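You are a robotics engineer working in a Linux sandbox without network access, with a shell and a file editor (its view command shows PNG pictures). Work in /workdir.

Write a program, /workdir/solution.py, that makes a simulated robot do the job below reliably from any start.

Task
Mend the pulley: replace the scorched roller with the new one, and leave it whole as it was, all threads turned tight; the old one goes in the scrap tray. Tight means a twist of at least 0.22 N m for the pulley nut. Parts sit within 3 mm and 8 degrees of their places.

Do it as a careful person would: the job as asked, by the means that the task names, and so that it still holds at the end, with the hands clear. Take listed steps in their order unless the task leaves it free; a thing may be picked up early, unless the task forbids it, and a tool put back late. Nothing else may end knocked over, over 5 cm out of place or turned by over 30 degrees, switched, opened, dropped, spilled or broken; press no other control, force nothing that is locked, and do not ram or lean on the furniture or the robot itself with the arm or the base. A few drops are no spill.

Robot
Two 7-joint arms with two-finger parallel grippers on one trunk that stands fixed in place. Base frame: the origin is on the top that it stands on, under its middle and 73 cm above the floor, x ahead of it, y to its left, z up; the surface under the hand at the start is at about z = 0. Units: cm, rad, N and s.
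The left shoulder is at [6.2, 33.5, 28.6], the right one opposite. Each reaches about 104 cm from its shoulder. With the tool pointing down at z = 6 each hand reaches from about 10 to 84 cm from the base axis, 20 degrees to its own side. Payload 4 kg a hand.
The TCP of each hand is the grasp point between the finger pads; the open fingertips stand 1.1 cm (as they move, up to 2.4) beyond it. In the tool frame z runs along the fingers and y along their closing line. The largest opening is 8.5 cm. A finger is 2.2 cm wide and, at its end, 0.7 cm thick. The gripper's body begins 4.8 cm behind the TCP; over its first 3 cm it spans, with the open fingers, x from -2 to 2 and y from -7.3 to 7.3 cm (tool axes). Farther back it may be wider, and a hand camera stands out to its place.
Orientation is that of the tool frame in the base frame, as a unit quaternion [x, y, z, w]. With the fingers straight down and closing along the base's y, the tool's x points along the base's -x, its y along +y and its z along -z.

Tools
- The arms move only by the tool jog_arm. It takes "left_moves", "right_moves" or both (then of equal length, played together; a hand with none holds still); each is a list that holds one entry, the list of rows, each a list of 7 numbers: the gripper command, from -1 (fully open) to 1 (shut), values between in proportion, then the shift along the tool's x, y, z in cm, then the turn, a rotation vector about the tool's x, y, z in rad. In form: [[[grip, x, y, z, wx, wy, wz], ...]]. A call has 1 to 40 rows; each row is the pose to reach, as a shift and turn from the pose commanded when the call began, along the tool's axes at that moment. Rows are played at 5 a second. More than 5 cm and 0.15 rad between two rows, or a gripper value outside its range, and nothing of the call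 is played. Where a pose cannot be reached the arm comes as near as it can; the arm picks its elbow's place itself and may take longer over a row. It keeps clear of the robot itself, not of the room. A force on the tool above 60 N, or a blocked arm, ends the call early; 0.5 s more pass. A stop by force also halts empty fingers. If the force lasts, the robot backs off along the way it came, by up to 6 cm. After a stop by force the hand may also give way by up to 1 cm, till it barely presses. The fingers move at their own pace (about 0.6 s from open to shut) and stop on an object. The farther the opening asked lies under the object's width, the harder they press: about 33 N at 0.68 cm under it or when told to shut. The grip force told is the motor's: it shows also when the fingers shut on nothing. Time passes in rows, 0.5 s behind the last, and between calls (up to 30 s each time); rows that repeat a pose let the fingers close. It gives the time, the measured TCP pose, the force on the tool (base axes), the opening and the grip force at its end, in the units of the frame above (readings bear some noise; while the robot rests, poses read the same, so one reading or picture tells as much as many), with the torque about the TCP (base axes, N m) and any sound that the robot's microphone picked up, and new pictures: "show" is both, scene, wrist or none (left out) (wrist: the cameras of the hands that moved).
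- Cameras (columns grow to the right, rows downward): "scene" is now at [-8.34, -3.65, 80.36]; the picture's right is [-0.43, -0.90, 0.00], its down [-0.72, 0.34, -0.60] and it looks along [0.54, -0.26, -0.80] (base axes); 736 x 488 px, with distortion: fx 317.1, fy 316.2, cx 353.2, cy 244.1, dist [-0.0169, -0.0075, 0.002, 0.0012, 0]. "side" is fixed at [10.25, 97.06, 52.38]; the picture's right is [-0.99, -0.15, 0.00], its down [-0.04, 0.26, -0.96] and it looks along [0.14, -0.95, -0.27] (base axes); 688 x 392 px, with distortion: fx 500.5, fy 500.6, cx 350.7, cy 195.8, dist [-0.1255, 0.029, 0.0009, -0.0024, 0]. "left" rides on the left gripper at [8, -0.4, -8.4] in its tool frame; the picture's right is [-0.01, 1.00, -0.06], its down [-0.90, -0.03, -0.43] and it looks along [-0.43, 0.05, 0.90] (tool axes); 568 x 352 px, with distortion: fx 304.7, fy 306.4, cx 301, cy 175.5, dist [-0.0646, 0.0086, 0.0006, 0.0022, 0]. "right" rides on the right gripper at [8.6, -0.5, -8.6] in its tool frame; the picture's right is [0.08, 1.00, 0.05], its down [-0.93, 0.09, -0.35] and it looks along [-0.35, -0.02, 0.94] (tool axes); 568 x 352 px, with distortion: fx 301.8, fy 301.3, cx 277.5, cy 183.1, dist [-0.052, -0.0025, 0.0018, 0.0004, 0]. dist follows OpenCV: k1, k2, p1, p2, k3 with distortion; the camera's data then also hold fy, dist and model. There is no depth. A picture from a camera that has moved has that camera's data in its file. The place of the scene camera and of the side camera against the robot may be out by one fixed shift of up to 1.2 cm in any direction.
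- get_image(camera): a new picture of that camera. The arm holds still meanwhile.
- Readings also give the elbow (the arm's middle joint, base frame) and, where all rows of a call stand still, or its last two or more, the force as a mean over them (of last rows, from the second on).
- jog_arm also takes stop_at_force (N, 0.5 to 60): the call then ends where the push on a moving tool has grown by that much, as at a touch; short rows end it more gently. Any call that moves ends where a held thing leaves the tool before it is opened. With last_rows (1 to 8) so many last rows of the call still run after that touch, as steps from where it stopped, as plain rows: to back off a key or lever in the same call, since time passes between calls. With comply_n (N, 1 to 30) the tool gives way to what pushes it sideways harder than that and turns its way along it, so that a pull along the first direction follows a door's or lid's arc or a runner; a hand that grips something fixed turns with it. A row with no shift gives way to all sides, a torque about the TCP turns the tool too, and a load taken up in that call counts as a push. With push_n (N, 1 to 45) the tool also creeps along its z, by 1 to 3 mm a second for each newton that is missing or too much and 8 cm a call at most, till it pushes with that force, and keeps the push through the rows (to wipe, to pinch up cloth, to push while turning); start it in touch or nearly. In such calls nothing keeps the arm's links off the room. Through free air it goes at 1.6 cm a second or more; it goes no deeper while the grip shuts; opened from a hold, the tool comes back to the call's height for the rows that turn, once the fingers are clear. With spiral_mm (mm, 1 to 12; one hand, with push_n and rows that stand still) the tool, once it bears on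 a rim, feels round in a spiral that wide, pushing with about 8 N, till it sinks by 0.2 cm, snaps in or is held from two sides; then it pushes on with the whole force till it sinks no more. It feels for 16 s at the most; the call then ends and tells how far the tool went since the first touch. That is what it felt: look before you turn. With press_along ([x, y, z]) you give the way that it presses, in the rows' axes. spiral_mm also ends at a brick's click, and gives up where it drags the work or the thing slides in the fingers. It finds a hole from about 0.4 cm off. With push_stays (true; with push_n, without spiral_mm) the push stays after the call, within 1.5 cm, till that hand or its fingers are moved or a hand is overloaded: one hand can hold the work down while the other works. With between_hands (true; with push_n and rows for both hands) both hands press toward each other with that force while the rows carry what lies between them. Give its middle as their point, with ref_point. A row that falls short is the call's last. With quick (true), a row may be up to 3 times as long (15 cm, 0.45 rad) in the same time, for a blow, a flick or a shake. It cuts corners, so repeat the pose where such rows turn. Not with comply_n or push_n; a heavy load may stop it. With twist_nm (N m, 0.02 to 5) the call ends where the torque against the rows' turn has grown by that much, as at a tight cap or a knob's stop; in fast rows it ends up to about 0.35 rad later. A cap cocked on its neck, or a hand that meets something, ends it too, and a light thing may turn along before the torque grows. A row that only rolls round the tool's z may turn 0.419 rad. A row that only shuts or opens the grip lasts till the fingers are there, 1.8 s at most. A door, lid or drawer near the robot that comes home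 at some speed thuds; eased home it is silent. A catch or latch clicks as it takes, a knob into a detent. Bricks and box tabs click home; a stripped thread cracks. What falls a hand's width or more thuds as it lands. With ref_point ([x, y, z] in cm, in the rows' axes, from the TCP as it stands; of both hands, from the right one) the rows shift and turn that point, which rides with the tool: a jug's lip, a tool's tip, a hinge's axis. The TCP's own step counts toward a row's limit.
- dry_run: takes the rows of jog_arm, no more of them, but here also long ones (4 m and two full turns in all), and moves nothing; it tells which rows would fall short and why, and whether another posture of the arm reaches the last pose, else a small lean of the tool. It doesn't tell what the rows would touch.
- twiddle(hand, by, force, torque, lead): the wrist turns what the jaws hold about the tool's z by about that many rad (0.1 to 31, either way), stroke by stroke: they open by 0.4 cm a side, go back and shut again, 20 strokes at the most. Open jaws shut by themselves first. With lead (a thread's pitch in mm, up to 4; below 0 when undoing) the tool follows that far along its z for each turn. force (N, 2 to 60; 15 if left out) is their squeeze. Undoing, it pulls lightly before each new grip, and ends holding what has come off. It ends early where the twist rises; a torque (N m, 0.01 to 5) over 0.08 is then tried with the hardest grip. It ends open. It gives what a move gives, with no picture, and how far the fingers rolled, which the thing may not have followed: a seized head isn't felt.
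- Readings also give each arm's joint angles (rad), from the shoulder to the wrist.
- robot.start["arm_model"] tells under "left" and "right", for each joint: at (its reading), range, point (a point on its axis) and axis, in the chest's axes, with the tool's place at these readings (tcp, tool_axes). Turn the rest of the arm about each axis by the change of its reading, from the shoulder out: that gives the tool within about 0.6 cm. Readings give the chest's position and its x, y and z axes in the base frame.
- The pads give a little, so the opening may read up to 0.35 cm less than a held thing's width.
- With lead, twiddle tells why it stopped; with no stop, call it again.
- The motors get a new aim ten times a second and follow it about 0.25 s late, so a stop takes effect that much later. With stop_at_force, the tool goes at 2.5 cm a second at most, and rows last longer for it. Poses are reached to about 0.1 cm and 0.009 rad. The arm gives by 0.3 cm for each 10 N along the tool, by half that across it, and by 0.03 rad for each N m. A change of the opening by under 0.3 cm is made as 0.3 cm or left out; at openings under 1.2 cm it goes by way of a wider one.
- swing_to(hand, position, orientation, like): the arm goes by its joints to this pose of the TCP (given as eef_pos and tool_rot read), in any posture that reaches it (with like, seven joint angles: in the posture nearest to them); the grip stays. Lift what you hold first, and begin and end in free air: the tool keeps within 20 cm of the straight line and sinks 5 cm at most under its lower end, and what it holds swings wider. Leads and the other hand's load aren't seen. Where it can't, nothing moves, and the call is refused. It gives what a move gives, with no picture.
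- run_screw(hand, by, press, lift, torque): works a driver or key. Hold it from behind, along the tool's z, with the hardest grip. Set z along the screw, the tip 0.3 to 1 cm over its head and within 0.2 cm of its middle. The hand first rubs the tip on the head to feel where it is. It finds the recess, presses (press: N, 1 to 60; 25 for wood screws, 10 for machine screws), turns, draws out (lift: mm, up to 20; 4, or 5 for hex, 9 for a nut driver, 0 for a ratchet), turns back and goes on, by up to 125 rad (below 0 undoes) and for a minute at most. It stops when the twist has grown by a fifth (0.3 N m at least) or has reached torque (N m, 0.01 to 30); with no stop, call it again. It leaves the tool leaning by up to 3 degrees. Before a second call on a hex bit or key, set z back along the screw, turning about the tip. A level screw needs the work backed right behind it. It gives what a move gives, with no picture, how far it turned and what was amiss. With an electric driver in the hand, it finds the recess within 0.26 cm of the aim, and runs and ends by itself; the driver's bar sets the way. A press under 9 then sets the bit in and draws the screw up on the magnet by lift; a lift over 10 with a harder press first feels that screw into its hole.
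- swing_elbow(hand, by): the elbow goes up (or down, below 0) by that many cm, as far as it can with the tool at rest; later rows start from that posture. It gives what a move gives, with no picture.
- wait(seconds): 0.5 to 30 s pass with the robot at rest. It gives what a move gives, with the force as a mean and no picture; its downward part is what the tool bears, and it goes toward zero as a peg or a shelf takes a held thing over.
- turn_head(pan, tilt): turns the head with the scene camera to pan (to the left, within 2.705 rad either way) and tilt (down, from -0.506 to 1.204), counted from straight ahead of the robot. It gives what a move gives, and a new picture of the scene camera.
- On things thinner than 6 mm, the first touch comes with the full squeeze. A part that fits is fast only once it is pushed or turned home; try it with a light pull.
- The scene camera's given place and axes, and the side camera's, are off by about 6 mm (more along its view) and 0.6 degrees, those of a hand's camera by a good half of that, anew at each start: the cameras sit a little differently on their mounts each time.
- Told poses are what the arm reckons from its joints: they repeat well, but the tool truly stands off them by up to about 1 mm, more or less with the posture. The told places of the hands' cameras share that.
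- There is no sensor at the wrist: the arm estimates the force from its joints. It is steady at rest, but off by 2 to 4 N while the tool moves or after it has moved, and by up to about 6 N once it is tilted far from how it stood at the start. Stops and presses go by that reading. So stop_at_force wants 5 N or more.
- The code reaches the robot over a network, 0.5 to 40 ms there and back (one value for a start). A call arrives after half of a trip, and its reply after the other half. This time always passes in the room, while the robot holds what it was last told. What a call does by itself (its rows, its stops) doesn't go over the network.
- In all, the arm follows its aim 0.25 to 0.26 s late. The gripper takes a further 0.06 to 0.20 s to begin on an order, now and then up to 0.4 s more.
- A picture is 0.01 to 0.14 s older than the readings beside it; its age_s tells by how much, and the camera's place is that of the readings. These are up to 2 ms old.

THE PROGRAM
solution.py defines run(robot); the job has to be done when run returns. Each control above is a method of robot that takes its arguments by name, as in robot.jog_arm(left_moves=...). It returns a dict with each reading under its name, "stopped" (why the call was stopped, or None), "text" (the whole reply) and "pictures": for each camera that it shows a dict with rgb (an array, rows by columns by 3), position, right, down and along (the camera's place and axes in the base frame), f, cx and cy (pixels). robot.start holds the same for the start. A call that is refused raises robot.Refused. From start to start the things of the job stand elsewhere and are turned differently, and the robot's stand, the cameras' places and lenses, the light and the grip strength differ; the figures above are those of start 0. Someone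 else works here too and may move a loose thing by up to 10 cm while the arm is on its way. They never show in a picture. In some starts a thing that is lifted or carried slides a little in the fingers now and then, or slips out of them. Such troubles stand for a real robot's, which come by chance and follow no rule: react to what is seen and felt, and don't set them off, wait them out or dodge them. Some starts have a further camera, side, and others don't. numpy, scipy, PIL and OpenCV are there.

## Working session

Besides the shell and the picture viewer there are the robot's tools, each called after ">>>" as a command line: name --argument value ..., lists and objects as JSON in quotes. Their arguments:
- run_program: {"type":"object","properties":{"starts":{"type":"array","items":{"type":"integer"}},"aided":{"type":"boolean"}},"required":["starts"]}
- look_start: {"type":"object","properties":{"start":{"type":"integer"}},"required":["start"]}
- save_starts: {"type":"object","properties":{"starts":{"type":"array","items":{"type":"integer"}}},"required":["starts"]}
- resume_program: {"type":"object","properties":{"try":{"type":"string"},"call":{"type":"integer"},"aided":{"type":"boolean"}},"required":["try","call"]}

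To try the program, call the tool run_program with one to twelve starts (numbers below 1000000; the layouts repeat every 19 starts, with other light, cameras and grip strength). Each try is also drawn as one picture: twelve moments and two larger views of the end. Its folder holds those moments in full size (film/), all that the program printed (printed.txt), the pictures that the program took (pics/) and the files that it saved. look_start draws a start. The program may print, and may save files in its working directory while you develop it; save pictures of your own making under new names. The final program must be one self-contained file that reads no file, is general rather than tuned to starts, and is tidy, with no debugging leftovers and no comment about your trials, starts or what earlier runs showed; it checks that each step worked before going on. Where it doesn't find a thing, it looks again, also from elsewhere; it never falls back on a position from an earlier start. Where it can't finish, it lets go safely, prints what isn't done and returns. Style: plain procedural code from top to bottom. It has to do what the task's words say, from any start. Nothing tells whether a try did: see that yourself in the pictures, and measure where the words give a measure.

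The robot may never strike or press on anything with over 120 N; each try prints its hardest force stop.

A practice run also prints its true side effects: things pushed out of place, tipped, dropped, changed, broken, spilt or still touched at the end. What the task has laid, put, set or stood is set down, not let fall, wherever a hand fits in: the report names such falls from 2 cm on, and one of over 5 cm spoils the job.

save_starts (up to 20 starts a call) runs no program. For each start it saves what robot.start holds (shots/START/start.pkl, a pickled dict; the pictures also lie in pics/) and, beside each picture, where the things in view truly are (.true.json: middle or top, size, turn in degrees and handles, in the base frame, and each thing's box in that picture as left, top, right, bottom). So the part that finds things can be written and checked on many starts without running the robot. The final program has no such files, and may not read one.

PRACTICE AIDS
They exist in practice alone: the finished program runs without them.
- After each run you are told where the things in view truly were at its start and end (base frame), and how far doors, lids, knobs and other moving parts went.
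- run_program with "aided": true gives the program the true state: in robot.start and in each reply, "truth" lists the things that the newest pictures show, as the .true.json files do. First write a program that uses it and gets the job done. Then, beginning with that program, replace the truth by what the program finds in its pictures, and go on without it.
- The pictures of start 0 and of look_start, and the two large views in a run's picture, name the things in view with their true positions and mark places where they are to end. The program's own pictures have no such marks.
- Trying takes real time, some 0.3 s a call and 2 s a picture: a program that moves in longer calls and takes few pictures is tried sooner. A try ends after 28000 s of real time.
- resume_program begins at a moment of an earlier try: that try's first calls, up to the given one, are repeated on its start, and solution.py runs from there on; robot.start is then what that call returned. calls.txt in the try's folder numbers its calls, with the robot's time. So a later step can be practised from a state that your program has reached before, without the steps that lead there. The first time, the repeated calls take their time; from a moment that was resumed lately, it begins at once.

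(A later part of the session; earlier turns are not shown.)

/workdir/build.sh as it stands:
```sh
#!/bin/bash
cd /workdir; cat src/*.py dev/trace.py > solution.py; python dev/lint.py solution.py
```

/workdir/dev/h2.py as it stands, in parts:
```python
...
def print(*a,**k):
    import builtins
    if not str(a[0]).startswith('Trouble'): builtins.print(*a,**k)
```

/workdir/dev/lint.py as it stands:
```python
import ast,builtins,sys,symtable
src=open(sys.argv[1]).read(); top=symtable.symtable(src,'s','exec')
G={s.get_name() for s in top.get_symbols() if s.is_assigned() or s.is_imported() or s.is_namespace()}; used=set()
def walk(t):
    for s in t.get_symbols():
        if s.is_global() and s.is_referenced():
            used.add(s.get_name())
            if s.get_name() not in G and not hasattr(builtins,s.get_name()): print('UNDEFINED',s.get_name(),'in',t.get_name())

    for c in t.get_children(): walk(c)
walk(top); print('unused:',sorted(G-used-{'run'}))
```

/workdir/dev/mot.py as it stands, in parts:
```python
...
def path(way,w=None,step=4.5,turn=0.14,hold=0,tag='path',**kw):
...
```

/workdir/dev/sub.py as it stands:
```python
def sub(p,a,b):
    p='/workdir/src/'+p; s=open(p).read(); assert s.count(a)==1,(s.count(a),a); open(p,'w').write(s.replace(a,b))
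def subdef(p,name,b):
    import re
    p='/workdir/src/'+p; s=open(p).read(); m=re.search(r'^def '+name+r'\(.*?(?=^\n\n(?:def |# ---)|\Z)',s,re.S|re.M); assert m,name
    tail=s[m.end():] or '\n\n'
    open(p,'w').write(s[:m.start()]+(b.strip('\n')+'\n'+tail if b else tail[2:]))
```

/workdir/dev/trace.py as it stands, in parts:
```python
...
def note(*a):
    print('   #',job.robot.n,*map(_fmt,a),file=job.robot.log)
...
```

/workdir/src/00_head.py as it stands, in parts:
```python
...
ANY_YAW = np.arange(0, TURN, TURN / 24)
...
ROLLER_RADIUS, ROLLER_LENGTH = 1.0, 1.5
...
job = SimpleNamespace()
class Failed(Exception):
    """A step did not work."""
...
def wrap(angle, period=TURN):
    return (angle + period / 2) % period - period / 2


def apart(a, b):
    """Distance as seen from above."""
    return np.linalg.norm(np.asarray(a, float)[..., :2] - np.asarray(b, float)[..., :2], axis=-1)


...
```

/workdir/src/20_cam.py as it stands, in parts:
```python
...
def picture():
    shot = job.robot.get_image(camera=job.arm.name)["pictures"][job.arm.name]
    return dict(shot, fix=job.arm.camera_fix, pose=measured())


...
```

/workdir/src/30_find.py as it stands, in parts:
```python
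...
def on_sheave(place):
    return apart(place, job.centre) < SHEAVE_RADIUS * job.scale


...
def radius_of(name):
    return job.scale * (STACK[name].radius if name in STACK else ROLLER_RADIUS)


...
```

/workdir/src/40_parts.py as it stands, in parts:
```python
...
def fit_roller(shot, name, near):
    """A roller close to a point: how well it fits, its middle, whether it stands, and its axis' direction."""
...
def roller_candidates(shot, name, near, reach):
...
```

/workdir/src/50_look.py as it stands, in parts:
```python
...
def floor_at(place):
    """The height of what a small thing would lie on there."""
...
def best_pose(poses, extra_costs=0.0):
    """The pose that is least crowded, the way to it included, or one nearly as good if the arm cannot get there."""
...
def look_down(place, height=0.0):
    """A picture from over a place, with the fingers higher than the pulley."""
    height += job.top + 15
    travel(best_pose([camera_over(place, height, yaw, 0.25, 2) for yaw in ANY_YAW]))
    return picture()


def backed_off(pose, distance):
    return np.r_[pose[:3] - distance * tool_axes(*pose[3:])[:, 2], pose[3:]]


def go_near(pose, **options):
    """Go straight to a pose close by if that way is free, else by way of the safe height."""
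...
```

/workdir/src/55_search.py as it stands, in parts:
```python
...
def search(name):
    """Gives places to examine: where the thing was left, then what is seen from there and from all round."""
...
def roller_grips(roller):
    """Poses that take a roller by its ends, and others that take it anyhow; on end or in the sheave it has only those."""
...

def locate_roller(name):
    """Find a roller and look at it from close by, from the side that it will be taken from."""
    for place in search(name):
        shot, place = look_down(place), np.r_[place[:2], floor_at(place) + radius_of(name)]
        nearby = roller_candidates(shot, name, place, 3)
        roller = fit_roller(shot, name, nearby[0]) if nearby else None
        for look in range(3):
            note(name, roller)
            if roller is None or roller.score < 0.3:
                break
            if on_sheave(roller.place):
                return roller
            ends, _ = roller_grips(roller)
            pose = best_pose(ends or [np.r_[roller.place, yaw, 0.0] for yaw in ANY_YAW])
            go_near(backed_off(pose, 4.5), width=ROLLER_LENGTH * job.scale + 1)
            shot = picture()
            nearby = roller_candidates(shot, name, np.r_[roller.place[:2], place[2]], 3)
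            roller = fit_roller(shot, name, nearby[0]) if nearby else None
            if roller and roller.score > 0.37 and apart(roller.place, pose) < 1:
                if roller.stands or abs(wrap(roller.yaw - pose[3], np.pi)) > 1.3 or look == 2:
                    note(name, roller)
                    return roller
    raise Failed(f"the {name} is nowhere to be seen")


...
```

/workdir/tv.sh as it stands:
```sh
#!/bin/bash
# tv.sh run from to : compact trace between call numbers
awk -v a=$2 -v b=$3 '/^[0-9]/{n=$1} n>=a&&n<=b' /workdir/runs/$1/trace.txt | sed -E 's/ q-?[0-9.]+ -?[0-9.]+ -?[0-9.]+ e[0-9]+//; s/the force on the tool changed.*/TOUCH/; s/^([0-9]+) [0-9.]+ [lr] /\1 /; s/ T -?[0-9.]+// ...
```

```bash
cd /workdir; ./tv.sh 033_start59 157 168; python - <<'E'
import glob,re,pickle,sys
sys.path.insert(0,'dev')
for f in sorted(glob.glob('runs/03[123]_start*/trace.txt')):
    L=open(f).read().split('\n')
    top=None;sc=None
    for i,l in enumerate(L):
        m=re.search(r'survey \[.*?\] ([\d.]+)',l)
        if m and '#' in l: top=float(m[1])
        m=re.search(r'# \d+ scale ([\d.]+) ([\d.]+)',l)
        if m: sc=float(m[2])/100
        if '# ' in l and ' seats ' in l and sc:
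            for k in L[i+1:i+12]:
                if 'jaws<grip' in k:
                    z=float(re.search(r'\[\S+ \S+ (\S+)\]',k)[1])
                    print(f[5:17], '%.2f'%(z-(top-6.7*sc+0.08)), end=' | ')
                    break
            break
E
```

```text
157 travel<look_down [25.95 6.14 14.98] 89.9 F 0.6 -0.2 0.7 w 4.36 0  
158 PIC p158_look_down_good_rollers.pkl
      TRUE ramp plate [29.1, 18.9, 1.5] -18.0 0
      TRUE scorched roller [28.9, 2.2, 5.8] -14.0 6
   # 158 seats [0.70 0.63 0.70 0.76 0.81 0.12]
161 travel<scrap_old_roller [28.92 2.37 8.39] 166.3 F 0.8 0.5 1.9 w 1.96 0  
162 reach_down<scrap_old_roller [28.93 2.33 5.90] 166.3 F 0.3 -0.5 1.9 w 1.96 0  
163 jaws<grip [28.88 2.33 5.91] 166.3 F 0.9 0.6 2.7 w 1.4 28  
166 travel<look_down [31.48 -8.27 19.07] 164.9 F 0.8 0.8 1.0 w 1.4 37  
167 PIC p167_look_down_locate_tray.pkl
      TRUE scorched roller [31.5, -8.4, 19.1] -15.0 7
031_start51/ -0.05 | 031_start52/ -0.01 | 031_start53/ 0.02 | 031_start54/ 0.01 | 031_start55/ 0.01 | 031_start58/ -0.04 | 031_start60/ -0.00 | 031_start63/ -0.01 | 031_start65/ 0.02 | 031_start69/ -0.01 | 032_start57/ 0.06 | 032_start59/ 0.01 | 032_start61/ 0.01 | 032_start62/ -0.01 | 032_start64/ 0.05 | 032_start66/ -0.01 | 032_start67/ -0.03 | 032_start68/ 0.04 | 032_start70/ -0.01 | 032_start72/ -0.04 | 032_start74/ -0.00 | 032_start75/ -0.01 | 033_start59/ 0.01 | 033_start61/ 0.05 | 033_start64/ -0.01 | 033_start80/ 0.03 | 033_start81/ 0.00 | 033_start82/ 0.01 | 033_start85/ 0.08 | 033_start86/ 0.04 | 033_start88/ 0.01 | 033_start93/ -0.01 | 033_start99/ 0.01 | 
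```

```bash
cd /workdir && cat src/40_parts.py
```

```text
def roller_likeness(image, name):
    """How orange the colours are; for the old roller how dark and grey; for other parts how unlike the ground."""
    if name in STACK:
        ground = cv2.medianBlur((255 * image).astype(np.uint8), 61) / 255
        return np.clip(np.linalg.norm(np.log((image + 0.08) / (ground + 0.08)), axis=-1) - 0.1, 0, 0.5)
    board = job.arm.board_colour
    shade = tint(image) - tint(board)
    if name == "old roller":
        greyness = np.clip((0.28 - np.abs(shade[..., 0] + 0.08)) / 0.13, 0, 1)
        return np.clip(0.9 - image.max(-1) / board.max(), 0, 0.7) * greyness
    red, green, blue = np.moveaxis(image, -1, 0)
    yellowness = (green - blue) / np.maximum(red - blue, 0.02)
    return np.clip(shade @ [1, -0.5], 0, 0.6) * np.clip((yellowness - 0.18) / 0.1, 0, 1)


def size_of(name):
    """A round thing's radius and length."""
    return radius_of(name), job.scale * (STACK[name].height if name in STACK else ROLLER_LENGTH)


def roller_outline(shot, name, middle, axis):
    """Evenly spaced pixels on a round thing's outline, and the outward directions there."""
    across, (radius, length) = np.cross(axis, [0.6, 0, 0.8]), size_of(name)
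    across /= np.linalg.norm(across)
    rim = radius * unit(np.linspace(0, TURN, 32, endpoint=False)) @ [across, np.cross(axis, across)]
    ends = [middle + rim + end * length * axis for end in (-0.5, 0.5)]
    corners = cv2.convexHull(project(shot, np.vstack(ends)).astype(np.float32))[:, 0] @ [1, 1j]
    corners = np.r_[corners, corners[0]]
    way = np.r_[0, np.cumsum(np.abs(np.diff(corners)))]
    pixels = np.interp(np.linspace(0, way[-1], 96, endpoint=False), way, corners)
    outward = -1j * (np.roll(pixels, -1) - np.roll(pixels, 1))
    return pixels, outward / np.abs(outward)


def fit_roller(shot, name, near):
    """A roller close to a point: how well it fits, its middle, whether it stands, and its axis' direction."""
    image = blur(shot["rgb"], 0.7) / 255
    likeness, shades = blur(roller_likeness(image, name), 0.5), np.log(image + 0.08)
    slopes = np.dstack(np.gradient(blur(shades - 0.5 * shades.mean(-1, keepdims=True), 0.6), axis=(1, 0)))
    offsets = shot["f"] / np.linalg.norm(near - shot["position"]) * np.array([[-0.2], [-0.08], [0.08], [0.2]])
    cant = NUT_CANT if name == "nut" else 0.0

    def sample(layer, spots):
        return cv2.remap(layer, spots.real.astype(np.float32), spots.imag.astype(np.float32), cv2.INTER_LINEAR)

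    def contrast(fit):
        axis = np.r_[np.cos(cant) * unit(fit[2]), np.sin(cant)] if len(fit) > 2 else np.array([0, 0, 1.0])
        height = near[2] - axis[2] * np.dot(size_of(name), [1, -0.5])
        pixels, outward = roller_outline(shot, name, np.r_[fit[:2], height], axis)
        seen, slope = sample(likeness, pixels + offsets * outward), sample(slopes, pixels[None])[0]
        slope = (slope[:, :3] + 1j * slope[:, 3:]) / outward[:, None]
        across, along = np.linalg.norm([slope.real, slope.imag], axis=-1)
        edge = (across - along) / (np.hypot(across, along) + 0.03)
        return np.mean((seen[:2].mean(0) - seen[2:].mean(0)) / (seen.max(0) + 0.1) + edge) / 2

    fits = [polish(contrast, [*near[:2], yaw], [0.2, 0.2, 0.3]) for yaw in np.arange(0, np.pi, np.pi / 6)]
    fit = max(fits + [polish(contrast, near[:2], [0.2, 0.2])], key=contrast)
    return SimpleNamespace(score=contrast(fit), place=np.r_[fit[:2], near[2]], stands=len(fit) == 2, yaw=fit[-1])


def roller_candidates(shot, name, near, reach):
    cell = 0.15
    points = grid(near, near[2], reach + 2.5, cell)
    likeness = roller_likeness(blur(colours(shot, points), 0.7), name).astype(np.float32)
    narrow = likeness - cv2.morphologyEx(likeness, cv2.MORPH_OPEN, disc(23))
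    score = ring_mean(narrow, cell, 0, 0.9) - ring_mean(narrow, cell, 1.5, 2.2)
    if name in STACK:
        score *= (on_map(job.bench.bare, points) > 0) | (in_tray(points) > 1.5)
    return [point for value, point in peaks(score * unclaimed(shot, points, name), points, 5, 2) if value > 0.06]


def unclaimed(shot, points, name):
    """Leaves out the lines of sight that meet the hand, or other things whose places are known."""
    known = other_things(name) + [(np.r_[job.centre, job.top - depth], 1.0) for depth in range(6)]
    if points[..., 2].max() < job.board + 3:
        known.append((np.r_[job.centre, floor_at(job.centre)], SHEAVE_RADIUS * job.scale))
    free = [apart(along_sight(shot, points, place[2]), place) > radius + 0.4 for place, radius in known]
    beside, below = np.moveaxis(project(shot, points) - project(shot, shot["pose"][:3]), -1, 0) / shot["f"]
    return np.all(free, axis=0) & ((below < -0.12) | (np.abs(beside) > 0.4 + 1.3 * below))


def change_at(shot, place):
    """How much the bench there has changed its looks since it was first seen."""
    place = along_sight(shot, place, floor_at(place))
    points = grid(place, place[2], 4, 0.25)
    change = np.subtract(*(np.log(blur(colours(view, points), 1.5) + 0.08) for view in (shot, job.overview)))
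    return np.linalg.norm(change - np.median(change, axis=(0, 1)), axis=-1)[apart(points, place) < 1.2].mean()


def edge_slopes(shot, points, softness, grey_share, noise):
    """Which way the colours change at a table of points, scaled to about 1 at every clear edge."""
    image = blur(np.log(colours(shot, points) + 0.08), softness)
    slopes = np.stack(np.gradient(image - (1 - grey_share) * image.mean(-1, keepdims=True), axis=(0, 1)), -1)
    return slopes / (np.linalg.norm(slopes, axis=(-2, -1), keepdims=True) + noise / softness)


def outline_scores(slopes, rim, spots, facings):
    """For each cell within the rim, how well the edges at these spots round it face these ways."""
    count, scores = len(slopes) - 2 * rim, 0
    for (i, j), way in zip(rim + np.rint(spots).astype(int), unit(facings).astype(np.float32)):
        x, y = np.moveaxis(slopes[i:i + count, j:j + count], -1, 0)
        scores += np.linalg.norm(x * way[0] + y * way[1], axis=-1) - np.linalg.norm(y * way[0] - x * way[1], axis=-1)
    return scores / len(spots)


def fit_ring(shot, name, near, reach):
    """Where a small part may lie flat at the height of near, by its round edges and its tint: [(score, place)]."""
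    part, cell, rim, angles = STACK[name], 0.1, 20, np.arange(32) * TURN / 32
    points = grid(near, near[2], reach + rim * cell, cell)
    scores = [outline_scores(edge_slopes(shot, points + [0, 0, height * job.scale], softness, 0.3, 0.008), rim,
                             radius * job.scale / cell * unit(angles), angles) for radius, height, softness in part.edges]
    face = tint(colours(shot, points + [0, 0, 0.8 * part.height * job.scale]))
    off_tint = np.linalg.norm(ring_mean(face, cell, 0.8 * job.scale, 1.05 * job.scale) - part.tint, axis=-1)
    score = (np.mean(scores, 0) + np.min(scores, 0)) / 2 - np.clip(off_tint[rim:-rim, rim:-rim] - 0.3, 0, 0.4) / 2
    points = points[rim:-rim, rim:-rim]
    return peaks(score * unclaimed(shot, points, name), points, 4, 2)


def tooth_fit(shot, side):
    """How well the held dog's teeth fit their outline (side 1) or its mirror image (side -1)."""
    cell, rim, (along, radii, facings) = 0.04, 42, np.transpose(TOOTH * TEETH)
    along = side * along + np.repeat(np.arange(TEETH), len(TOOTH))
    points = grid(shot["pose"], shot["pose"][2] + 0.8 * job.scale, (rim + 12) * cell * job.scale, cell * job.scale)
    slopes = edge_slopes(shot, points, 1.0, 1.0, 0.02)
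    return max(outline_scores(slopes, rim, radii[:, None] / cell * unit(angles), angles + side * facings).max()
               for angles in np.add.outer(np.arange(0, 1, 1 / 16), along) * TURN / TEETH)
```

```bash
cd /workdir && python - <<'E'
exec(open('dev/sub.py').read())
subdef('src/55_search.py','locate_roller','''def roller_near(shot, name, place):
    """The best fit of a roller at or near a place, or None."""
    rollers = [fit_roller(shot, name, spot) for spot in roller_candidates(shot, name, place, 3)[:2]]
    note(name, *rollers)
    return max((roller for roller in rollers if roller.score > 0.3), default=None,
               key=lambda roller: roller.score - 0.05 * apart(roller.place, place))


def locate_roller(name):
    """Find a roller and look at it from close by, from the side that it will be taken from."""
    for place in search(name):
        place = np.r_[place[:2], floor_at(place) + radius_of(name)]
        roller = roller_near(look_down(place), name, place)
        for look in range(3):
            if roller is None:
                break
            if on_sheave(roller.place):
                return roller
            ends, _ = roller_grips(roller)
            pose = best_pose(ends or [np.r_[roller.place, yaw, 0.0] for yaw in ANY_YAW])
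            go_near(backed_off(pose, 4.5), width=ROLLER_LENGTH * job.scale + 1)
            roller = roller_near(picture(), name, roller.place)
            if roller and roller.score > 0.37 and apart(roller.place, pose) < 1:
                if roller.stands or abs(wrap(roller.yaw - pose[3], np.pi)) > 1.3 or look == 2:
                    return roller
    raise Failed(f"the {name} is nowhere to be seen")
''')
E
./build.sh; cat dev/drops.py; cat dev/sum.sh
```

```text
unused: ['_N']
# one line per practice drop: true states and troubles that followed
import sys,glob,re
T={'nut':'pulley nut','washer':'thrust washer','dog':'starter dog','spacer':'bronze spacer','plate':'ramp plate','old':'scorched roller','new':'roller'}
for d in sorted(glob.glob('/workdir/runs/%s*'%sys.argv[1])):
    name=None; tilts={}
    for l in open(d+'/trace.txt'):
        w=l.split()
        if 'DROP' in l or 'slipped' in l:
            name=w[3] if 'DROP' in l else l.split(' slipped')[0].split('the ')[-1].split()[0]; n=0; print('\n%s/%s %s%s:'%(d.split('start')[1],w[1],name,'*'*('slipped' in l)),end=' '); at=w[1]
        elif 'TRUE ' in l:
            m=re.search(r'TRUE (.*) \[(.*)\] (\S+) (\S+)',l); tilts[m[1]]=float(m[4])
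            if name and m[1]==T[name] and n<1: n+=1; print('(%s t%s)'%(m[2].replace(',',''),m[4]),end=' ')
        elif 'TROUBLE' in l and (not name or w[1]!=at): print('!'+w[1]+'['+' '.join(w[-3:])+']',end=' ')
    print('\n%s END'%d.split('start')[1],{k[-6:]:v for k,v in tilts.items() if v>5 and 'roller' not in k},end='')
print()
#!/bin/bash
# compact per-run notes
for d in /workdir/runs/$1_start*; do echo -n "${d##*_start}: "; grep "#" $d/trace.txt | grep -E "strokes|seated|caught|gap|tight|turns|TROUBLE" | sed -E 's/ *# ([0-9]*) TROUBLE.*/!\1/; s/ *# [0-9]* //; s/seated (.)[a-z]* /\1/; s/roller seated /r/; s/nut gap/g/' | tr '\n' ' '; echo "swings $(grep -c ' swing' $d/trace.txt)"; doneTraceback (most recent call last):
  File "<stdin>", line 2, in <module>
  File "<string>", line 5, in subdef
FileNotFoundError: [Errno 2] No such file or directory: '/workdir/src/src/55_search.py'
```

```bash
cd /workdir && cat dev/sub.py; python - <<'E'
exec(open('dev/sub.py').read())
subdef('55_search.py','locate_roller','''def roller_near(shot, name, place):
    """The best fit of a roller at or near a place, or None."""
    rollers = [fit_roller(shot, name, spot) for spot in roller_candidates(shot, name, place, 3)[:2]]
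    note(name, *rollers)
    return max((roller for roller in rollers if roller.score > 0.3), default=None,
               key=lambda roller: roller.score - 0.05 * apart(roller.place, place))


def locate_roller(name):
    """Find a roller and look at it from close by, from the side that it will be taken from."""
    for place in search(name):
        place = np.r_[place[:2], floor_at(place) + radius_of(name)]
        roller = roller_near(look_down(place), name, place)
        for look in range(3):
            if roller is None:
                break
            if on_sheave(roller.place):
                return roller
            ends, _ = roller_grips(roller)
            pose = best_pose(ends or [np.r_[roller.place, yaw, 0.0] for yaw in ANY_YAW])
            go_near(backed_off(pose, 4.5), width=ROLLER_LENGTH * job.scale + 1)
            roller = roller_near(picture(), name, roller.place)
            if roller and roller.score > 0.37 and apart(roller.place, pose) < 1:
                if roller.stands or abs(wrap(roller.yaw - pose[3], np.pi)) > 1.3 or look == 2:
                    return roller
    raise Failed(f"the {name} is nowhere to be seen")
''')
E
./build.sh; grep -n "def roller_near" -A28 src/55_search.py | tail -6
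```

```text
def sub(p,a,b):
    p='/workdir/src/'+p; s=open(p).read(); assert s.count(a)==1,(s.count(a),a); open(p,'w').write(s.replace(a,b))
def subdef(p,name,b):
    import re
    p='/workdir/src/'+p; s=open(p).read(); m=re.search(r'^def '+name+r'\(.*?(?=^\n\n(?:def |# ---)|\Z)',s,re.S|re.M); assert m,name
    tail=s[m.end():] or '\n\n'
    open(p,'w').write(s[:m.start()]+(b.strip('\n')+'\n'+tail if b else tail[2:]))
unused: ['_N']
101-                if roller.stands or abs(wrap(roller.yaw - pose[3], np.pi)) > 1.3 or look == 2:
102-                    return roller
103-    raise Failed(f"the {name} is nowhere to be seen")
104-
105-
106-def good_rollers():
```

>>> run_program --starts '[110,111,112,113,114,115,116,117,118,119,120,121]' --aided true

```text
start 110: the program ran to its end; ended at 527 s after 427 calls; force stops 0; side effects: none; picture: runs/038_start110/film.png
truly, at the start (base frame, cm): roller middle [31.1, -23.2, 2.2], turned 18.0 degrees; roller middle [37.8, 1.5, 6.9], turned 78.0 degrees; roller middle [34.1, 0.3, 6.9], turned 138.0 degrees; ramp plate middle [36.9, -2.3, 9.0], turned -102.0 degrees; starter dog middle [37.0, -2.3, 11.4], turned -102.0 degrees; bronze spacer middle [37.0, -2.3, 10.4], turned -102.0 degrees; thrust washer middle [37.0, -2.3, 12.1], turned -102.0 degrees; pulley nut middle [37.0, -2.3, 13.2], turned -54.0 degrees; scrap tray top [40.1, -17.6, 1.5], turned -21.0 degrees; scrap tray middle [40.1, -17.6, 2.3], turned -21.0 degrees; pulley leaflet middle [61.7, -5.8, 12.8], turned -100.0 degrees; sliding sheave middle [37.0, -2.3, 7.6], turned -102.0 degrees; pulley board middle [36.1, -1.5, 0.7], turned -100.0 degrees
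truly, at the end (base frame, cm): roller middle [40.7, -1.2, 6.9], turned 18.0 degrees; roller middle [37.9, 1.3, 6.9], turned 78.0 degrees; roller middle [34.2, 0.2, 6.9], turned 138.0 degrees; ramp plate middle [37.1, -2.4, 9.0], turned -101.0 degrees; starter dog middle [37.1, -2.4, 11.4], turned -101.0 degrees; bronze spacer middle [37.1, -2.3, 10.4], turned -102.0 degrees; thrust washer middle [37.2, -2.4, 12.1], turned -102.0 degrees; pulley nut middle [37.1, -2.3, 13.0], turned 92.0 degrees; scorched roller middle [40.1, -17.7, 2.6], turned 30.0 degrees; scrap tray top [40.2, -17.7, 1.5], turned -21.0 degrees
The nut is tightened with about 0.57 N m.
The pulley is mended.
real 870 s, cpu 8

start 111: the program ran to its end; ended at 631 s after 522 calls; force stops 0; side effects: none; picture: runs/038_start111/film.png
truly, at the start (base frame, cm): roller middle [33.4, -7.1, 2.1], turned 99.0 degrees; roller middle [36.4, 7.0, 6.3], turned 88.0 degrees; roller middle [33.4, 5.4, 6.3], turned 148.0 degrees; ramp plate middle [36.3, 3.6, 8.3], turned -92.0 degrees; starter dog middle [36.3, 3.6, 10.5], turned -92.0 degrees; bronze spacer middle [36.3, 3.6, 9.6], turned -92.0 degrees; thrust washer middle [36.3, 3.6, 11.2], turned -92.0 degrees; pulley nut middle [36.3, 3.6, 12.0], turned 38.0 degrees; scrap tray top [40.5, -15.8, 1.5], turned 120.0 degrees; sliding sheave middle [36.3, 3.6, 7.0], turned -92.0 degrees; scrap tray middle [40.5, -15.8, 2.3], turned 120.0 degrees; pulley board middle [36.3, 3.6, 0.6], turned -92.0 degrees; pulley leaflet middle [62.5, 2.2, 12.4], turned -91.0 degrees; heat paint can middle [67.5, 36.5, 10.1], turned 51.0 degrees; brake cleaner can middle [55.9, -34.3, 10.1], turned 100.0 degrees; yellow t-shirt middle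 [39.3, 52.0, 3.4], its own corners (two of the hem, then the upper outer ends) [[31.2, 52.7, 0.0], [38.9, 54.3, 0.0], [40.6, 42.1, 0.0], [33.4, 59.5, 0.1]], the middle of its top edge [48.3, 46.5, 0.0], 17% lying open
truly, at the end (base frame, cm): roller middle [36.5, 6.9, 6.4], turned 88.0 degrees; roller middle [33.5, 5.3, 6.4], turned 148.0 degrees; ramp plate middle [36.4, 3.5, 8.3], turned 148.0 degrees; starter dog middle [36.4, 3.5, 10.5], turned -92.0 degrees; bronze spacer middle [36.4, 3.4, 9.6], turned -93.0 degrees; thrust washer middle [36.4, 3.5, 11.2], turned -94.0 degrees; pulley nut middle [36.4, 3.5, 12.0], turned -141.0 degrees; scorched roller middle [40.7, -15.9, 2.5], turned 30.0 degrees; scrap tray top [40.5, -15.9, 1.5], turned 120.0 degrees; yellow t-shirt middle [39.3, 52.0, 3.4], its own corners (two of the hem, then the upper outer ends) [[31.2, 52.7, 0.0], [38.9, 54.3, 0.0], [40.6, 42.1, 0.0], [33.4, 59.5, 0.1]], the middle of its top edge [48.3, 46.5, 0.0], 17% lying open
Trouble while trying to put the plate on: the fingers did not close on the plate.
Trouble while trying to put the plate on: the plate does not go onto its seat.
The nut is tightened with about 0.65 N m.
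The pulley is mended.
real 1031 s, cpu 8

start 112: the program ran to its end; ended at 642 s after 501 calls; force stops 0; side effects: none; picture: runs/038_start112/film.png
truly, at the start (base frame, cm): roller middle [22.1, 2.3, 5.8], turned -73.0 degrees; roller middle [21.9, -7.3, 1.3], turned 1.0 degrees; roller middle [18.5, 3.2, 5.8], turned -133.0 degrees; ramp plate middle [21.0, 5.9, 7.9], turned -73.0 degrees; starter dog middle [21.1, 5.9, 10.3], turned -73.0 degrees; bronze spacer middle [21.1, 5.9, 9.3], turned -73.0 degrees; thrust washer middle [21.1, 5.9, 11.0], turned -73.0 degrees; pulley nut middle [21.1, 5.9, 12.0], turned -87.0 degrees; scrap tray top [32.2, -14.7, 0.6], turned -20.0 degrees; pulley leaflet middle [46.9, 8.8, 12.0], turned -77.0 degrees; brake cleaner can middle [42.0, 41.8, 9.4], turned 55.0 degrees; sliding sheave middle [21.1, 5.9, 6.5], turned -73.0 degrees; scrap tray middle [32.2, -14.7, 1.4], turned -20.0 degrees; pulley board middle [21.6, 3.2, -0.2], turned -77.0 degrees
truly, at the end (base frame, cm): roller middle [22.3, 2.2, 5.9], turned -73.0 degrees; roller middle [24.8, 4.9, 5.9], turned -14.0 degrees; roller middle [18.5, 3.0, 5.9], turned -133.0 degrees; ramp plate middle [21.3, 5.8, 7.9], turned 167.0 degrees; starter dog middle [21.2, 5.8, 10.3], turned -75.0 degrees; bronze spacer middle [21.2, 5.8, 9.3], turned -74.0 degrees; thrust washer middle [21.2, 5.8, 11.0], turned -74.0 degrees; pulley nut middle [21.2, 5.8, 11.9], turned -55.0 degrees; scorched roller middle [32.2, -14.7, 1.7], turned -30.0 degrees; scrap tray top [32.2, -14.7, 0.6], turned -20.0 degrees; brake cleaner can middle [42.0, 41.8, 9.4], turned 55.0 degrees
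Trouble while trying to put the plate on: the fingers did not close on the plate.
The nut is tightened with about 0.55 N m.
The pulley is mended.
real 967 s, cpu 8

start 113: the program ran to its end; ended at 553 s after 448 calls; force stops 0; side effects: none; picture: runs/038_start113/film.png
truly, at the start (base frame, cm): roller middle [27.8, -11.8, 2.0], turned -4.0 degrees; roller middle [26.1, -0.9, 6.6], turned -148.0 degrees; ramp plate middle [29.1, 1.0, 8.7], turned -88.0 degrees; starter dog middle [29.2, 1.0, 11.0], turned -88.0 degrees; bronze spacer middle [29.2, 1.0, 10.0], turned -88.0 degrees; thrust washer middle [29.2, 1.0, 11.8], turned -88.0 degrees; pulley nut middle [29.2, 1.0, 12.6], turned -88.0 degrees; scorched roller middle [29.3, -2.7, 6.6], turned -88.0 degrees; scrap tray top [36.0, -16.8, 1.3], turned 92.0 degrees; fork oil bottle middle [31.0, -39.9, 10.6], turned -31.0 degrees; scrap tray middle [36.0, -16.8, 2.1], turned 92.0 degrees; pulley leaflet middle [54.8, 0.4, 12.3], turned -88.0 degrees; sliding sheave middle [29.2, 1.0, 7.3], turned -88.0 degrees; pulley board middle [28.2, -1.0, 0.4], turned -88.0 degrees
truly, at the end (base frame, cm): roller middle [29.3, -3.0, 6.6], turned -88.0 degrees; roller middle [26.0, -1.2, 6.6], turned -148.0 degrees; ramp plate middle [29.1, 0.8, 8.7], turned -89.0 degrees; starter dog middle [29.1, 0.8, 11.0], turned -89.0 degrees; bronze spacer middle [29.1, 0.8, 10.0], turned -88.0 degrees; thrust washer middle [29.2, 0.8, 11.7], turned -89.0 degrees; pulley nut middle [29.2, 0.8, 12.6], turned -176.0 degrees; scorched roller middle [36.2, -16.9, 2.4], turned -89.0 degrees; scrap tray top [36.0, -16.9, 1.3], turned 92.0 degrees; fork oil bottle middle [31.0, -39.9, 10.6],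 turned -31.0 degrees; yellow t-shirt middle [27.7, 47.5, 3.2], its own corners (two of the hem, then the upper outer ends) [[19.6, 47.6, -0.2], [27.2, 49.7, -0.2], [29.7, 37.7, -0.2], [21.4, 54.6, 0.0]], the middle of its top edge [37.1, 42.6, -0.2], 17% lying open
The nut is tightened with about 0.63 N m.
The pulley is mended.
real 894 s, cpu 8

start 114: the program ran to its end; ended at 561 s after 452 calls; force stops 0; side effects: none; picture: runs/038_start114/film.png
truly, at the start (base frame, cm): roller middle [23.6, -17.2, 2.2], turned -143.0 degrees; roller middle [24.9, -2.8, 6.8], turned 139.0 degrees; ramp plate middle [27.6, -5.2, 8.9], turned -101.0 degrees; starter dog middle [27.7, -5.2, 11.2], turned -101.0 degrees; bronze spacer middle [27.7, -5.2, 10.2], turned -101.0 degrees; thrust washer middle [27.7, -5.2, 11.9], turned -101.0 degrees; pulley nut middle [27.7, -5.2, 12.8], turned -101.0 degrees; scorched roller middle [28.4, -1.4, 6.8], turned 79.0 degrees; scrap tray top [31.1, -21.8, 1.6], turned 75.0 degrees; sliding sheave middle [27.7, -5.2, 7.5], turned -101.0 degrees; pulley leaflet middle [51.9, -13.2, 12.7], turned -99.0 degrees; scrap tray middle [31.1, -21.8, 2.4], turned 75.0 degrees; fork oil bottle middle [61.0, 21.3, 10.9], turned 62.0 degrees; pulley board middle [27.7, -5.2, 0.8], turned -101.0 degrees
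truly, at the end (base frame, cm): roller middle [28.4, -1.7, 6.8], turned -101.0 degrees; roller middle [25.0, -2.9, 6.8], turned 139.0 degrees; ramp plate middle [27.6, -5.2, 8.9], turned -101.0 degrees; starter dog middle [27.7, -5.2, 11.2], turned -107.0 degrees; bronze spacer middle [27.7, -5.3, 10.2], turned 135.0 degrees; thrust washer middle [27.7, -5.2, 11.9], turned -104.0 degrees; pulley nut middle [27.7, -5.3, 12.8], turned 85.0 degrees; scorched roller middle [31.1, -21.8, 2.6], turned 75.0 degrees; scrap tray top [31.1, -21.9, 1.6], turned 75.0 degrees
Trouble while trying to put the spacer on: the fingers did not close on the spacer.
The nut is tightened with about 0.52 N m.
The pulley is mended.
real 940 s, cpu 10

start 115: the program ran to its end; ended at 567 s after 452 calls; force stops 0; side effects: none; picture: runs/038_start115/film.png
truly, at the start (base frame, cm): roller middle [33.3, -1.9, 1.2], turned 102.0 degrees; roller middle [30.3, 17.8, 5.2], turned -139.0 degrees; ramp plate middle [32.8, 20.0, 7.1], turned -79.0 degrees; starter dog middle [32.9, 20.0, 9.2], turned -79.0 degrees; bronze spacer middle [32.9, 20.0, 8.3], turned -79.0 degrees; thrust washer middle [32.9, 20.0, 9.8], turned -79.0 degrees; pulley nut middle [32.9, 20.0, 10.6], turned 135.0 degrees; scorched roller middle [33.5, 16.8, 5.2], turned -79.0 degrees; scrap tray top [42.0, -0.3, 0.6], turned 12.0 degrees; pulley leaflet middle [57.6, 24.2, 11.5], turned -80.0 degrees; scrap tray middle [42.0, -0.3, 1.4], turned 12.0 degrees; sliding sheave middle [32.9, 20.0, 5.8], turned -79.0 degrees; pulley board middle [32.9, 20.0, -0.2], turned -79.0 degrees; yellow t-shirt middle [24.8, 67.9, 2.6], its own corners (two of the hem, then the upper outer ends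) [[16.8, 66.8, -0.7], [23.9, 70.0, -0.8], [28.3, 58.6, -0.8], [17.5, 73.9, -0.6]], the middle of its top edge [34.9, 64.5, -0.7], 17% lying open
truly, at the end (base frame, cm): roller middle [33.7, 16.5, 5.2], turned 101.0 degrees; roller middle [30.4, 17.6, 5.2], turned -139.0 degrees; ramp plate middle [32.9, 19.8, 7.1], turned -79.0 degrees; starter dog middle [33.0, 19.8, 9.1], turned -79.0 degrees; bronze spacer middle [33.0, 19.8, 8.3], turned -79.0 degrees; thrust washer middle [33.0, 19.9, 9.8], turned -79.0 degrees; pulley nut middle [33.0, 19.8, 10.6], turned -76.0 degrees; scorched roller middle [42.1, -0.3, 1.5], turned -90.0 degrees; scrap tray top [42.1, -0.4, 0.6], turned 12.0 degrees; yellow t-shirt middle [24.8, 67.9, 2.6], its own corners (two of the hem, then the upper outer ends) [[16.8, 66.8, -0.7], [23.9, 70.0, -0.8], [28.3, 58.6, -0.8], [17.5, 73.9, -0.6]], the middle of its top edge [34.9, 64.5, -0.7], 17% lying open
The nut is tightened with about 0.53 N m.
The pulley is mended.
real 882 s, cpu 8

start 116: the program ran to its end; ended at 595 s after 467 calls; force stops 0; side effects: none; picture: runs/038_start116/film.png
truly, at the start (base frame, cm): roller middle [26.5, -0.3, 5.8], turned -75.0 degrees; roller middle [36.5, 7.9, 1.7], turned 28.0 degrees; roller middle [23.3, 0.7, 5.8], turned -135.0 degrees; ramp plate middle [25.6, 3.1, 7.7], turned -75.0 degrees; starter dog middle [25.6, 3.1, 9.8], turned -75.0 degrees; bronze spacer middle [25.6, 3.1, 8.9], turned -75.0 degrees; thrust washer middle [25.6, 3.1, 10.5], turned -75.0 degrees; pulley nut middle [25.6, 3.1, 11.3], turned -75.0 degrees; scrap tray top [34.3, -9.7, 1.1], turned 102.0 degrees; pulley leaflet middle [50.6, 3.5, 12.2], turned -79.0 degrees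; scrap tray middle [34.3, -9.7, 1.9], turned 102.0 degrees; sliding sheave middle [25.6, 3.1, 6.4], turned -75.0 degrees; pulley board middle [24.5, 4.0, 0.3], turned -81.0 degrees
truly, at the end (base frame, cm): roller middle [26.5, -0.3, 5.8], turned -74.0 degrees; roller middle [28.8, 2.2, 5.8], turned -14.0 degrees; roller middle [23.2, 0.5, 5.8], turned -134.0 degrees; ramp plate middle [25.5, 2.9, 7.7], turned -74.0 degrees; starter dog middle [25.6, 3.0, 9.8], turned -74.0 degrees; bronze spacer middle [25.6, 3.0, 8.9], turned -75.0 degrees; thrust washer middle [25.6, 2.9, 10.5], turned -76.0 degrees; pulley nut middle [25.6, 3.0, 11.3], turned 105.0 degrees; scorched roller middle [34.2, -9.7, 2.1], turned -60.0 degrees; scrap tray top [34.3, -9.7, 1.1], turned 102.0 degrees; yellow t-shirt middle [18.5, 52.2, 3.0], its own corners (two of the hem, then the upper outer ends) [[10.5, 51.4, -0.4], [17.7, 54.4, -0.4], [21.6, 42.7, -0.4], [11.4, 58.5, -0.2]], the middle of its top edge [28.4, 48.4, -0.4], 17% lying open
The nut is tightened with about 0.53 N m.
The pulley is mended.
real 940 s, cpu 7

start 117: the program ran to its end; ended at 607 s after 464 calls; force stops 0; side effects: none; picture: runs/038_start117/film.png
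truly, at the start (base frame, cm): roller middle [37.3, -2.3, 6.5], turned -93.0 degrees; roller middle [33.2, -15.9, 1.8], turned 111.0 degrees; roller middle [33.9, -0.3, 6.5], turned -153.0 degrees; ramp plate middle [37.4, 1.5, 8.7], turned -93.0 degrees; starter dog middle [37.5, 1.5, 11.1], turned -93.0 degrees; bronze spacer middle [37.5, 1.5, 10.1], turned -93.0 degrees; thrust washer middle [37.5, 1.5, 11.8], turned -93.0 degrees; pulley nut middle [37.4, 1.5, 12.9], turned -166.0 degrees; scrap tray top [42.0, -13.4, 1.1], turned 2.0 degrees; scrap tray middle [42.0, -13.4, 1.8], turned 2.0 degrees; sliding sheave middle [37.4, 1.5, 7.2], turned -93.0 degrees; pulley board middle [37.4, 1.5, 0.2], turned -93.0 degrees; pulley leaflet middle [63.6, 2.1, 11.9], turned -91.0 degrees
truly, at the end (base frame, cm): roller middle [37.3, -2.3, 6.5], turned -93.0 degrees; roller middle [34.2, 3.5, 6.5], turned 147.0 degrees; roller middle [33.9, -0.4, 6.5], turned -153.0 degrees; ramp plate middle [37.4, 1.5, 8.7], turned -93.0 degrees; starter dog middle [37.4, 1.4, 11.1], turned -92.0 degrees; bronze spacer middle [37.4, 1.4, 10.1], turned 167.0 degrees; thrust washer middle [37.4, 1.4, 11.8], turned -94.0 degrees; pulley nut middle [37.4, 1.4, 12.7], turned -63.0 degrees; scorched roller middle [41.8, -13.4, 2.2], turned 135.0 degrees; scrap tray top [42.0, -13.5, 1.1], turned 2.0 degrees; yellow t-shirt middle [41.1, 49.9, 3.0], its own corners (two of the hem, then the upper outer ends) [[33.1, 50.8, -0.4], [40.8, 52.2, -0.4], [42.3, 40.0, -0.5], [35.4, 57.5, -0.3]], the middle of its top edge [50.1, 44.2, -0.4], 17% lying open
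Trouble while trying to put the spacer on: the fingers did not close on the spacer.
The nut is tightened with about 0.57 N m.
The pulley is mended.
real 927 s, cpu 11

start 118: the program ran to its end; ended at 338 s after 279 calls; force stops 0; side effects: none; picture: runs/038_start118/film.png
truly, at the start (base frame, cm): roller middle [22.4, -13.1, 1.5], turned -94.0 degrees; roller middle [33.9, -1.1, 5.8], turned -36.0 degrees; ramp plate middle [31.1, 0.9, 7.7], turned -96.0 degrees; starter dog middle [31.2, 0.9, 9.8], turned -96.0 degrees; bronze spacer middle [31.2, 0.9, 8.9], turned -96.0 degrees; thrust washer middle [31.2, 0.9, 10.4], turned -96.0 degrees; pulley nut middle [31.2, 0.9, 11.2], turned -96.0 degrees; scorched roller middle [30.8, -2.5, 5.8], turned -96.0 degrees; scrap tray top [35.1, -17.5, 1.2], turned 133.0 degrees; pulley leaflet middle [57.0, -1.8, 12.7], turned -96.0 degrees; welding rod box middle [41.2, -41.0, 8.3], turned 119.0 degrees; sliding sheave middle [31.2, 0.9, 6.4], turned -96.0 degrees; heat paint can middle [56.0, -39.7, 9.8], turned 105.0 degrees; scrap tray middle [35.1, -17.5, 2.0], turned 133.0 degrees; degreaser spray middle [59.6, 35.1, 13.1], turned -170.0 degrees; pulley board middle [31.2, 0.9, 0.4], turned -96.0 degrees
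truly, at the end (base frame, cm): roller middle [30.8, -2.4, 5.8], turned 84.0 degrees; roller middle [33.9, -1.2, 5.8], turned -36.0 degrees; ramp plate middle [31.0, 0.8, 7.7], turned -96.0 degrees; starter dog middle [29.6, 19.9, 1.2], turned -75.0 degrees; bronze spacer middle [18.6, -27.6, 0.0], turned -70.0 degrees; thrust washer middle [29.1, 13.3, 1.1], turned -44.0 degrees; pulley nut middle [22.6, 11.4, 1.4], turned 0.0 degrees; scorched roller middle [35.2, -17.7, 2.1], turned -105.0 degrees; scrap tray top [35.1, -17.5, 1.2], turned 133.0 degrees; welding rod box middle [41.2, -41.0, 8.3], turned 119.0 degrees; yellow t-shirt middle [37.5, 49.0, 3.1], its own corners (two of the hem, then the upper outer ends) [[29.6, 50.3, -0.3], [37.3, 51.3, -0.3], [38.2, 39.0, -0.3], [32.3, 56.9, -0.1]], the middle of its top edge [46.2, 42.8, -0.3], 17% lying open
Trouble while trying to put the spacer on: the fingers did not close on the spacer.
Trouble while trying to put the spacer on: a pose is out of reach.
Trouble while trying to put the spacer on: a pose is out of reach.
Trouble while trying to put the spacer on: a pose is out of reach.
Trouble while trying to put the spacer on: a pose is out of reach.
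Trouble while trying to put the spacer on: a pose is out of reach.
The pulley is not mended. Not done: put the spacer on, and all that follows.
Trouble while trying to take the hand away: a pose is out of reach.
real 473 s, cpu 10

start 119: the program ran to its end; ended at 534 s after 436 calls; force stops 0; side effects: none; picture: runs/038_start119/film.png
truly, at the start (base frame, cm): roller middle [37.7, -4.8, 6.0], turned 42.0 degrees; roller middle [34.2, -3.7, 6.0], turned 102.0 degrees; roller middle [28.5, -24.2, 1.6], turned 101.0 degrees; ramp plate middle [34.9, -7.2, 8.0], turned -78.0 degrees; starter dog middle [35.0, -7.2, 10.3], turned -78.0 degrees; bronze spacer middle [35.0, -7.2, 9.3], turned -78.0 degrees; thrust washer middle [35.0, -7.2, 11.0], turned -78.0 degrees; pulley nut middle [35.0, -7.2, 11.8], turned -78.0 degrees; scrap tray top [38.9, -22.5, 1.0], turned 117.0 degrees; welding rod box middle [35.4, -45.1, 8.1], turned 179.0 degrees; scrap tray middle [38.9, -22.5, 1.7], turned 117.0 degrees; pulley leaflet middle [59.4, -8.5, 12.5], turned -95.0 degrees; heat paint can middle [62.2, 24.7, 9.6], turned 46.0 degrees; sliding sheave middle [35.0, -7.2, 6.7], turned -78.0 degrees; pulley board middle [33.5, -7.5, 0.1], turned -96.0 degrees
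truly, at the end (base frame, cm): roller middle [37.7, -4.9, 6.0], turned 42.0 degrees; roller middle [34.2, -3.8, 6.0], turned 102.0 degrees; roller middle [31.5, -6.2, 6.0], turned 163.0 degrees; ramp plate middle [35.0, -7.4, 8.0], turned -78.0 degrees; starter dog middle [35.0, -7.3, 10.2], turned -76.0 degrees; bronze spacer middle [35.0, -7.4, 9.3], turned -81.0 degrees; thrust washer middle [35.0, -7.4, 10.9], turned -80.0 degrees; pulley nut middle [35.0, -7.3, 11.8], turned -179.0 degrees; scorched roller middle [38.8, -22.7, 2.0], turned 120.0 degrees; scrap tray top [38.9, -22.6, 1.0], turned 117.0 degrees; welding rod box middle [35.4, -45.1, 8.1], turned 179.0 degrees
The nut is tightened with about 0.59 N m.
The pulley is mended.
real 889 s, cpu 7

start 120: the program ran to its end; ended at 404 s after 346 calls; force stops 0; side effects: none; picture: runs/038_start120/film.png
truly, at the start (base frame, cm): roller middle [32.7, -14.2, 2.0], turned 5.0 degrees; roller middle [25.6, -1.6, 6.3], turned 66.0 degrees; roller middle [22.0, -2.0, 6.3], turned 126.0 degrees; ramp plate middle [24.0, -4.9, 8.3], turned -114.0 degrees; starter dog middle [24.1, -4.9, 10.5], turned -114.0 degrees; bronze spacer middle [24.1, -4.9, 9.6], turned -114.0 degrees; thrust washer middle [24.1, -4.9, 11.2], turned -114.0 degrees; pulley nut middle [24.1, -4.9, 12.0], turned -114.0 degrees; scrap tray top [23.1, -26.1, 1.4], turned 140.0 degrees; pulley leaflet middle [47.9, -10.2, 12.2], turned -101.0 degrees; degreaser spray middle [36.0, -52.7, 13.2], turned -45.0 degrees; sliding sheave middle [24.1, -4.9, 7.0], turned -114.0 degrees; pulley board middle [23.3, -4.1, 0.5], turned -102.0 degrees
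truly, at the end (base frame, cm): roller middle [22.7, -8.1, 6.3], turned -113.0 degrees; roller middle [24.3, 15.1, 2.0], turned -165.0 degrees; roller middle [32.7, -14.2, 2.0], turned 5.0 degrees; roller middle [25.5, -1.4, 6.3], turned 67.0 degrees; roller middle [22.0, -2.0, 6.3], turned 127.0 degrees; roller middle [20.7, -5.2, 6.3], turned -173.0 degrees; ramp plate middle [31.0, 8.6, 1.8], turned -64.0 degrees; starter dog middle [33.1, 23.1, 0.2], turned -64.0 degrees; bronze spacer middle [39.7, 24.6, 0.2], turned -125.0 degrees; thrust washer middle [16.6, 6.6, 1.2], turned -79.0 degrees; pulley nut middle [21.1, 11.1, 1.6], turned -120.0 degrees; scorched roller middle [23.1, -26.2, 2.4], turned 90.0 degrees; scrap tray top [23.1, -26.1, 1.4], turned 140.0 degrees; degreaser spray middle [36.0, -52.7, 13.2], turned -45.0 degrees
Trouble while trying to seat the new roller: the new roller does not go into its seat.
Trouble while trying to seat the new roller: the new roller does not go into its seat.
Trouble while trying to seat the new roller: the new roller does not go into its seat.
Trouble while trying to seat the new roller: the new roller does not go into its seat.
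Trouble while trying to seat the new roller: the new roller does not go into its seat.
Trouble while trying to seat the new roller: the new roller does not go into its seat.
The pulley is not mended. Not done: seat the new roller, and all that follows.
real 587 s, cpu 10

start 121: the program ran to its end; ended at 580 s after 458 calls; force stops 0; side effects: none; picture: runs/038_start121/film.png
truly, at the start (base frame, cm): roller middle [33.6, -4.0, 5.6], turned -96.0 degrees; roller middle [30.6, -16.4, 1.4], turned -25.0 degrees; roller middle [30.9, -1.9, 5.6], turned -156.0 degrees; ramp plate middle [34.0, -0.6, 7.5], turned -96.0 degrees; starter dog middle [34.0, -0.6, 9.7], turned -96.0 degrees; bronze spacer middle [34.0, -0.6, 8.8], turned -96.0 degrees; thrust washer middle [34.0, -0.6, 10.4], turned -96.0 degrees; pulley nut middle [34.0, -0.6, 11.2], turned 50.0 degrees; scrap tray top [38.9, -19.6, 0.8], turned -18.0 degrees; sliding sheave middle [34.0, -0.6, 6.2], turned -96.0 degrees; scrap tray middle [38.9, -19.6, 1.6], turned -18.0 degrees; degreaser spray middle [32.1, -44.9, 12.8], turned -158.0 degrees; pulley leaflet middle [59.3, -4.7, 11.6], turned -89.0 degrees; pulley board middle [33.4, -2.4, 0.0], turned -91.0 degrees
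truly, at the end (base frame, cm): roller middle [33.7, -4.0, 5.6], turned -96.0 degrees; roller middle [36.9, -2.8, 5.6], turned -37.0 degrees; roller middle [31.0, -2.0, 5.6], turned -156.0 degrees; ramp plate middle [34.1, -0.7, 7.5], turned -97.0 degrees; starter dog middle [34.2, -0.6, 9.7], turned -97.0 degrees; bronze spacer middle [34.2, -0.7, 8.8], turned -98.0 degrees; thrust washer middle [34.2, -0.7, 10.4], turned -99.0 degrees; pulley nut middle [34.1, -0.7, 11.2], turned 121.0 degrees; scorched roller middle [38.9, -19.8, 1.8], turned -45.0 degrees; scrap tray top [38.9, -19.7, 0.8], turned -18.0 degrees; degreaser spray middle [32.1, -44.9, 12.8], turned -158.0 degrees; yellow t-shirt middle [35.6, 46.1, 2.8], its own corners (two of the hem, then the upper outer ends) [[27.6, 46.7, -0.6], [35.2, 48.3, -0.6], [37.1, 36.2, -0.6], [29.7, 53.5, -0.4]], the middle of its top edge [44.8, 40.6, -0.6], 17% lying open
The nut is tightened with about 0.71 N m.
The pulley is mended.
real 946 s, cpu 7
```

```bash
cd /workdir; dev/sum.sh 038; grep -n "TROUBLE" runs/038_start1{11,12,14,17,18}/trace.txt | cut -c1-150 | head -12
```

```text
110: strokes 7 r-0.04 p-0.18 s-0.02 d-0.14 w-0.06 n-0.02 caught 1 g 0.68 tight 0.57 0.08 g -0.03 swings 2
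111: strokes 8 r-0.01 !206 p0.49 !271 p-0.15 s-0.07 d-0.16 w-0.05 n-0.05 caught 1 g 0.54 tight 0.65 0.03 g 0.01 swings 1
112: strokes 10 r-0.05 !221 p-0.12 s-0.05 d-0.09 w-0.04 n0.22 caught 1 g 0.83 tight 0.55 0.07 g 0.01 swings 0
113: strokes 8 r0.14 p-0.06 s-0.02 d-0.11 w-0.05 n-0.10 caught 1 g 0.57 tight 0.63 0.06 g -0.03 swings 2
114: strokes 8 r-0.00 p-0.14 !226 s-0.09 d-0.11 w-0.04 n-0.05 caught 1 g 0.60 tight 0.52 0.09 g 0.02 swings 1
115: strokes 8 r-0.08 p-0.08 s-0.05 d-0.09 w0.00 n-0.13 caught 1 g 0.55 tight 0.53 -0.05 g 0.01 swings 1
116: strokes 9 r0.00 p-0.10 s-0.04 d-0.09 w-0.02 n0.01 caught 1 g 0.64 tight 0.53 -0.04 g -0.01 swings 2
117: strokes 10 r0.08 p-0.14 !241 s-0.14 d-0.13 w-0.05 n0.09 caught 1 g 0.89 tight 0.57 0.12 g 0.05 swings 1
118: strokes 8 r-0.04 p-0.13 !245 !261 !264 !267 !270 !273 !275 swings 1
119: strokes 8 r-0.10 p-0.18 s-0.06 d-0.10 w-0.04 n-0.05 caught 1 g 0.56 tight 0.59 0.05 g 0.01 swings 2
120: strokes 9 r0.82 !210 r0.92 !235 r0.87 !260 r0.89 !285 r0.86 !310 r0.86 !335 swings 1
121: strokes 10 r-0.08 p-0.07 s-0.01 d-0.09 w-0.04 n0.17 caught 1 g 0.77 tight 0.71 0.00 g 0.02 swings 2
runs/038_start111/trace.txt:206:   # 206 TROUBLE put the plate on the fingers did not close on the plate
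runs/038_start111/trace.txt:264:   # 271 TROUBLE put the plate on the plate does not go onto its seat
runs/038_start112/trace.txt:221:   # 221 TROUBLE put the plate on the fingers did not close on the plate
runs/038_start114/trace.txt:224:   # 226 TROUBLE put the spacer on the fingers did not close on the spacer
runs/038_start117/trace.txt:240:   # 241 TROUBLE put the spacer on the fingers did not close on the spacer
runs/038_start118/trace.txt:243:   # 245 TROUBLE put the spacer on the fingers did not close on the spacer
runs/038_start118/trace.txt:258:   # 261 TROUBLE put the spacer on a pose is out of reach
runs/038_start118/trace.txt:261:   # 264 TROUBLE put the spacer on a pose is out of reach
runs/038_start118/trace.txt:264:   # 267 TROUBLE put the spacer on a pose is out of reach
runs/038_start118/trace.txt:267:   # 270 TROUBLE put the spacer on a pose is out of reach
runs/038_start118/trace.txt:270:   # 273 TROUBLE put the spacer on a pose is out of reach
runs/038_start118/trace.txt:273:   # 275 TROUBLE take the hand away a pose is out of reach
```

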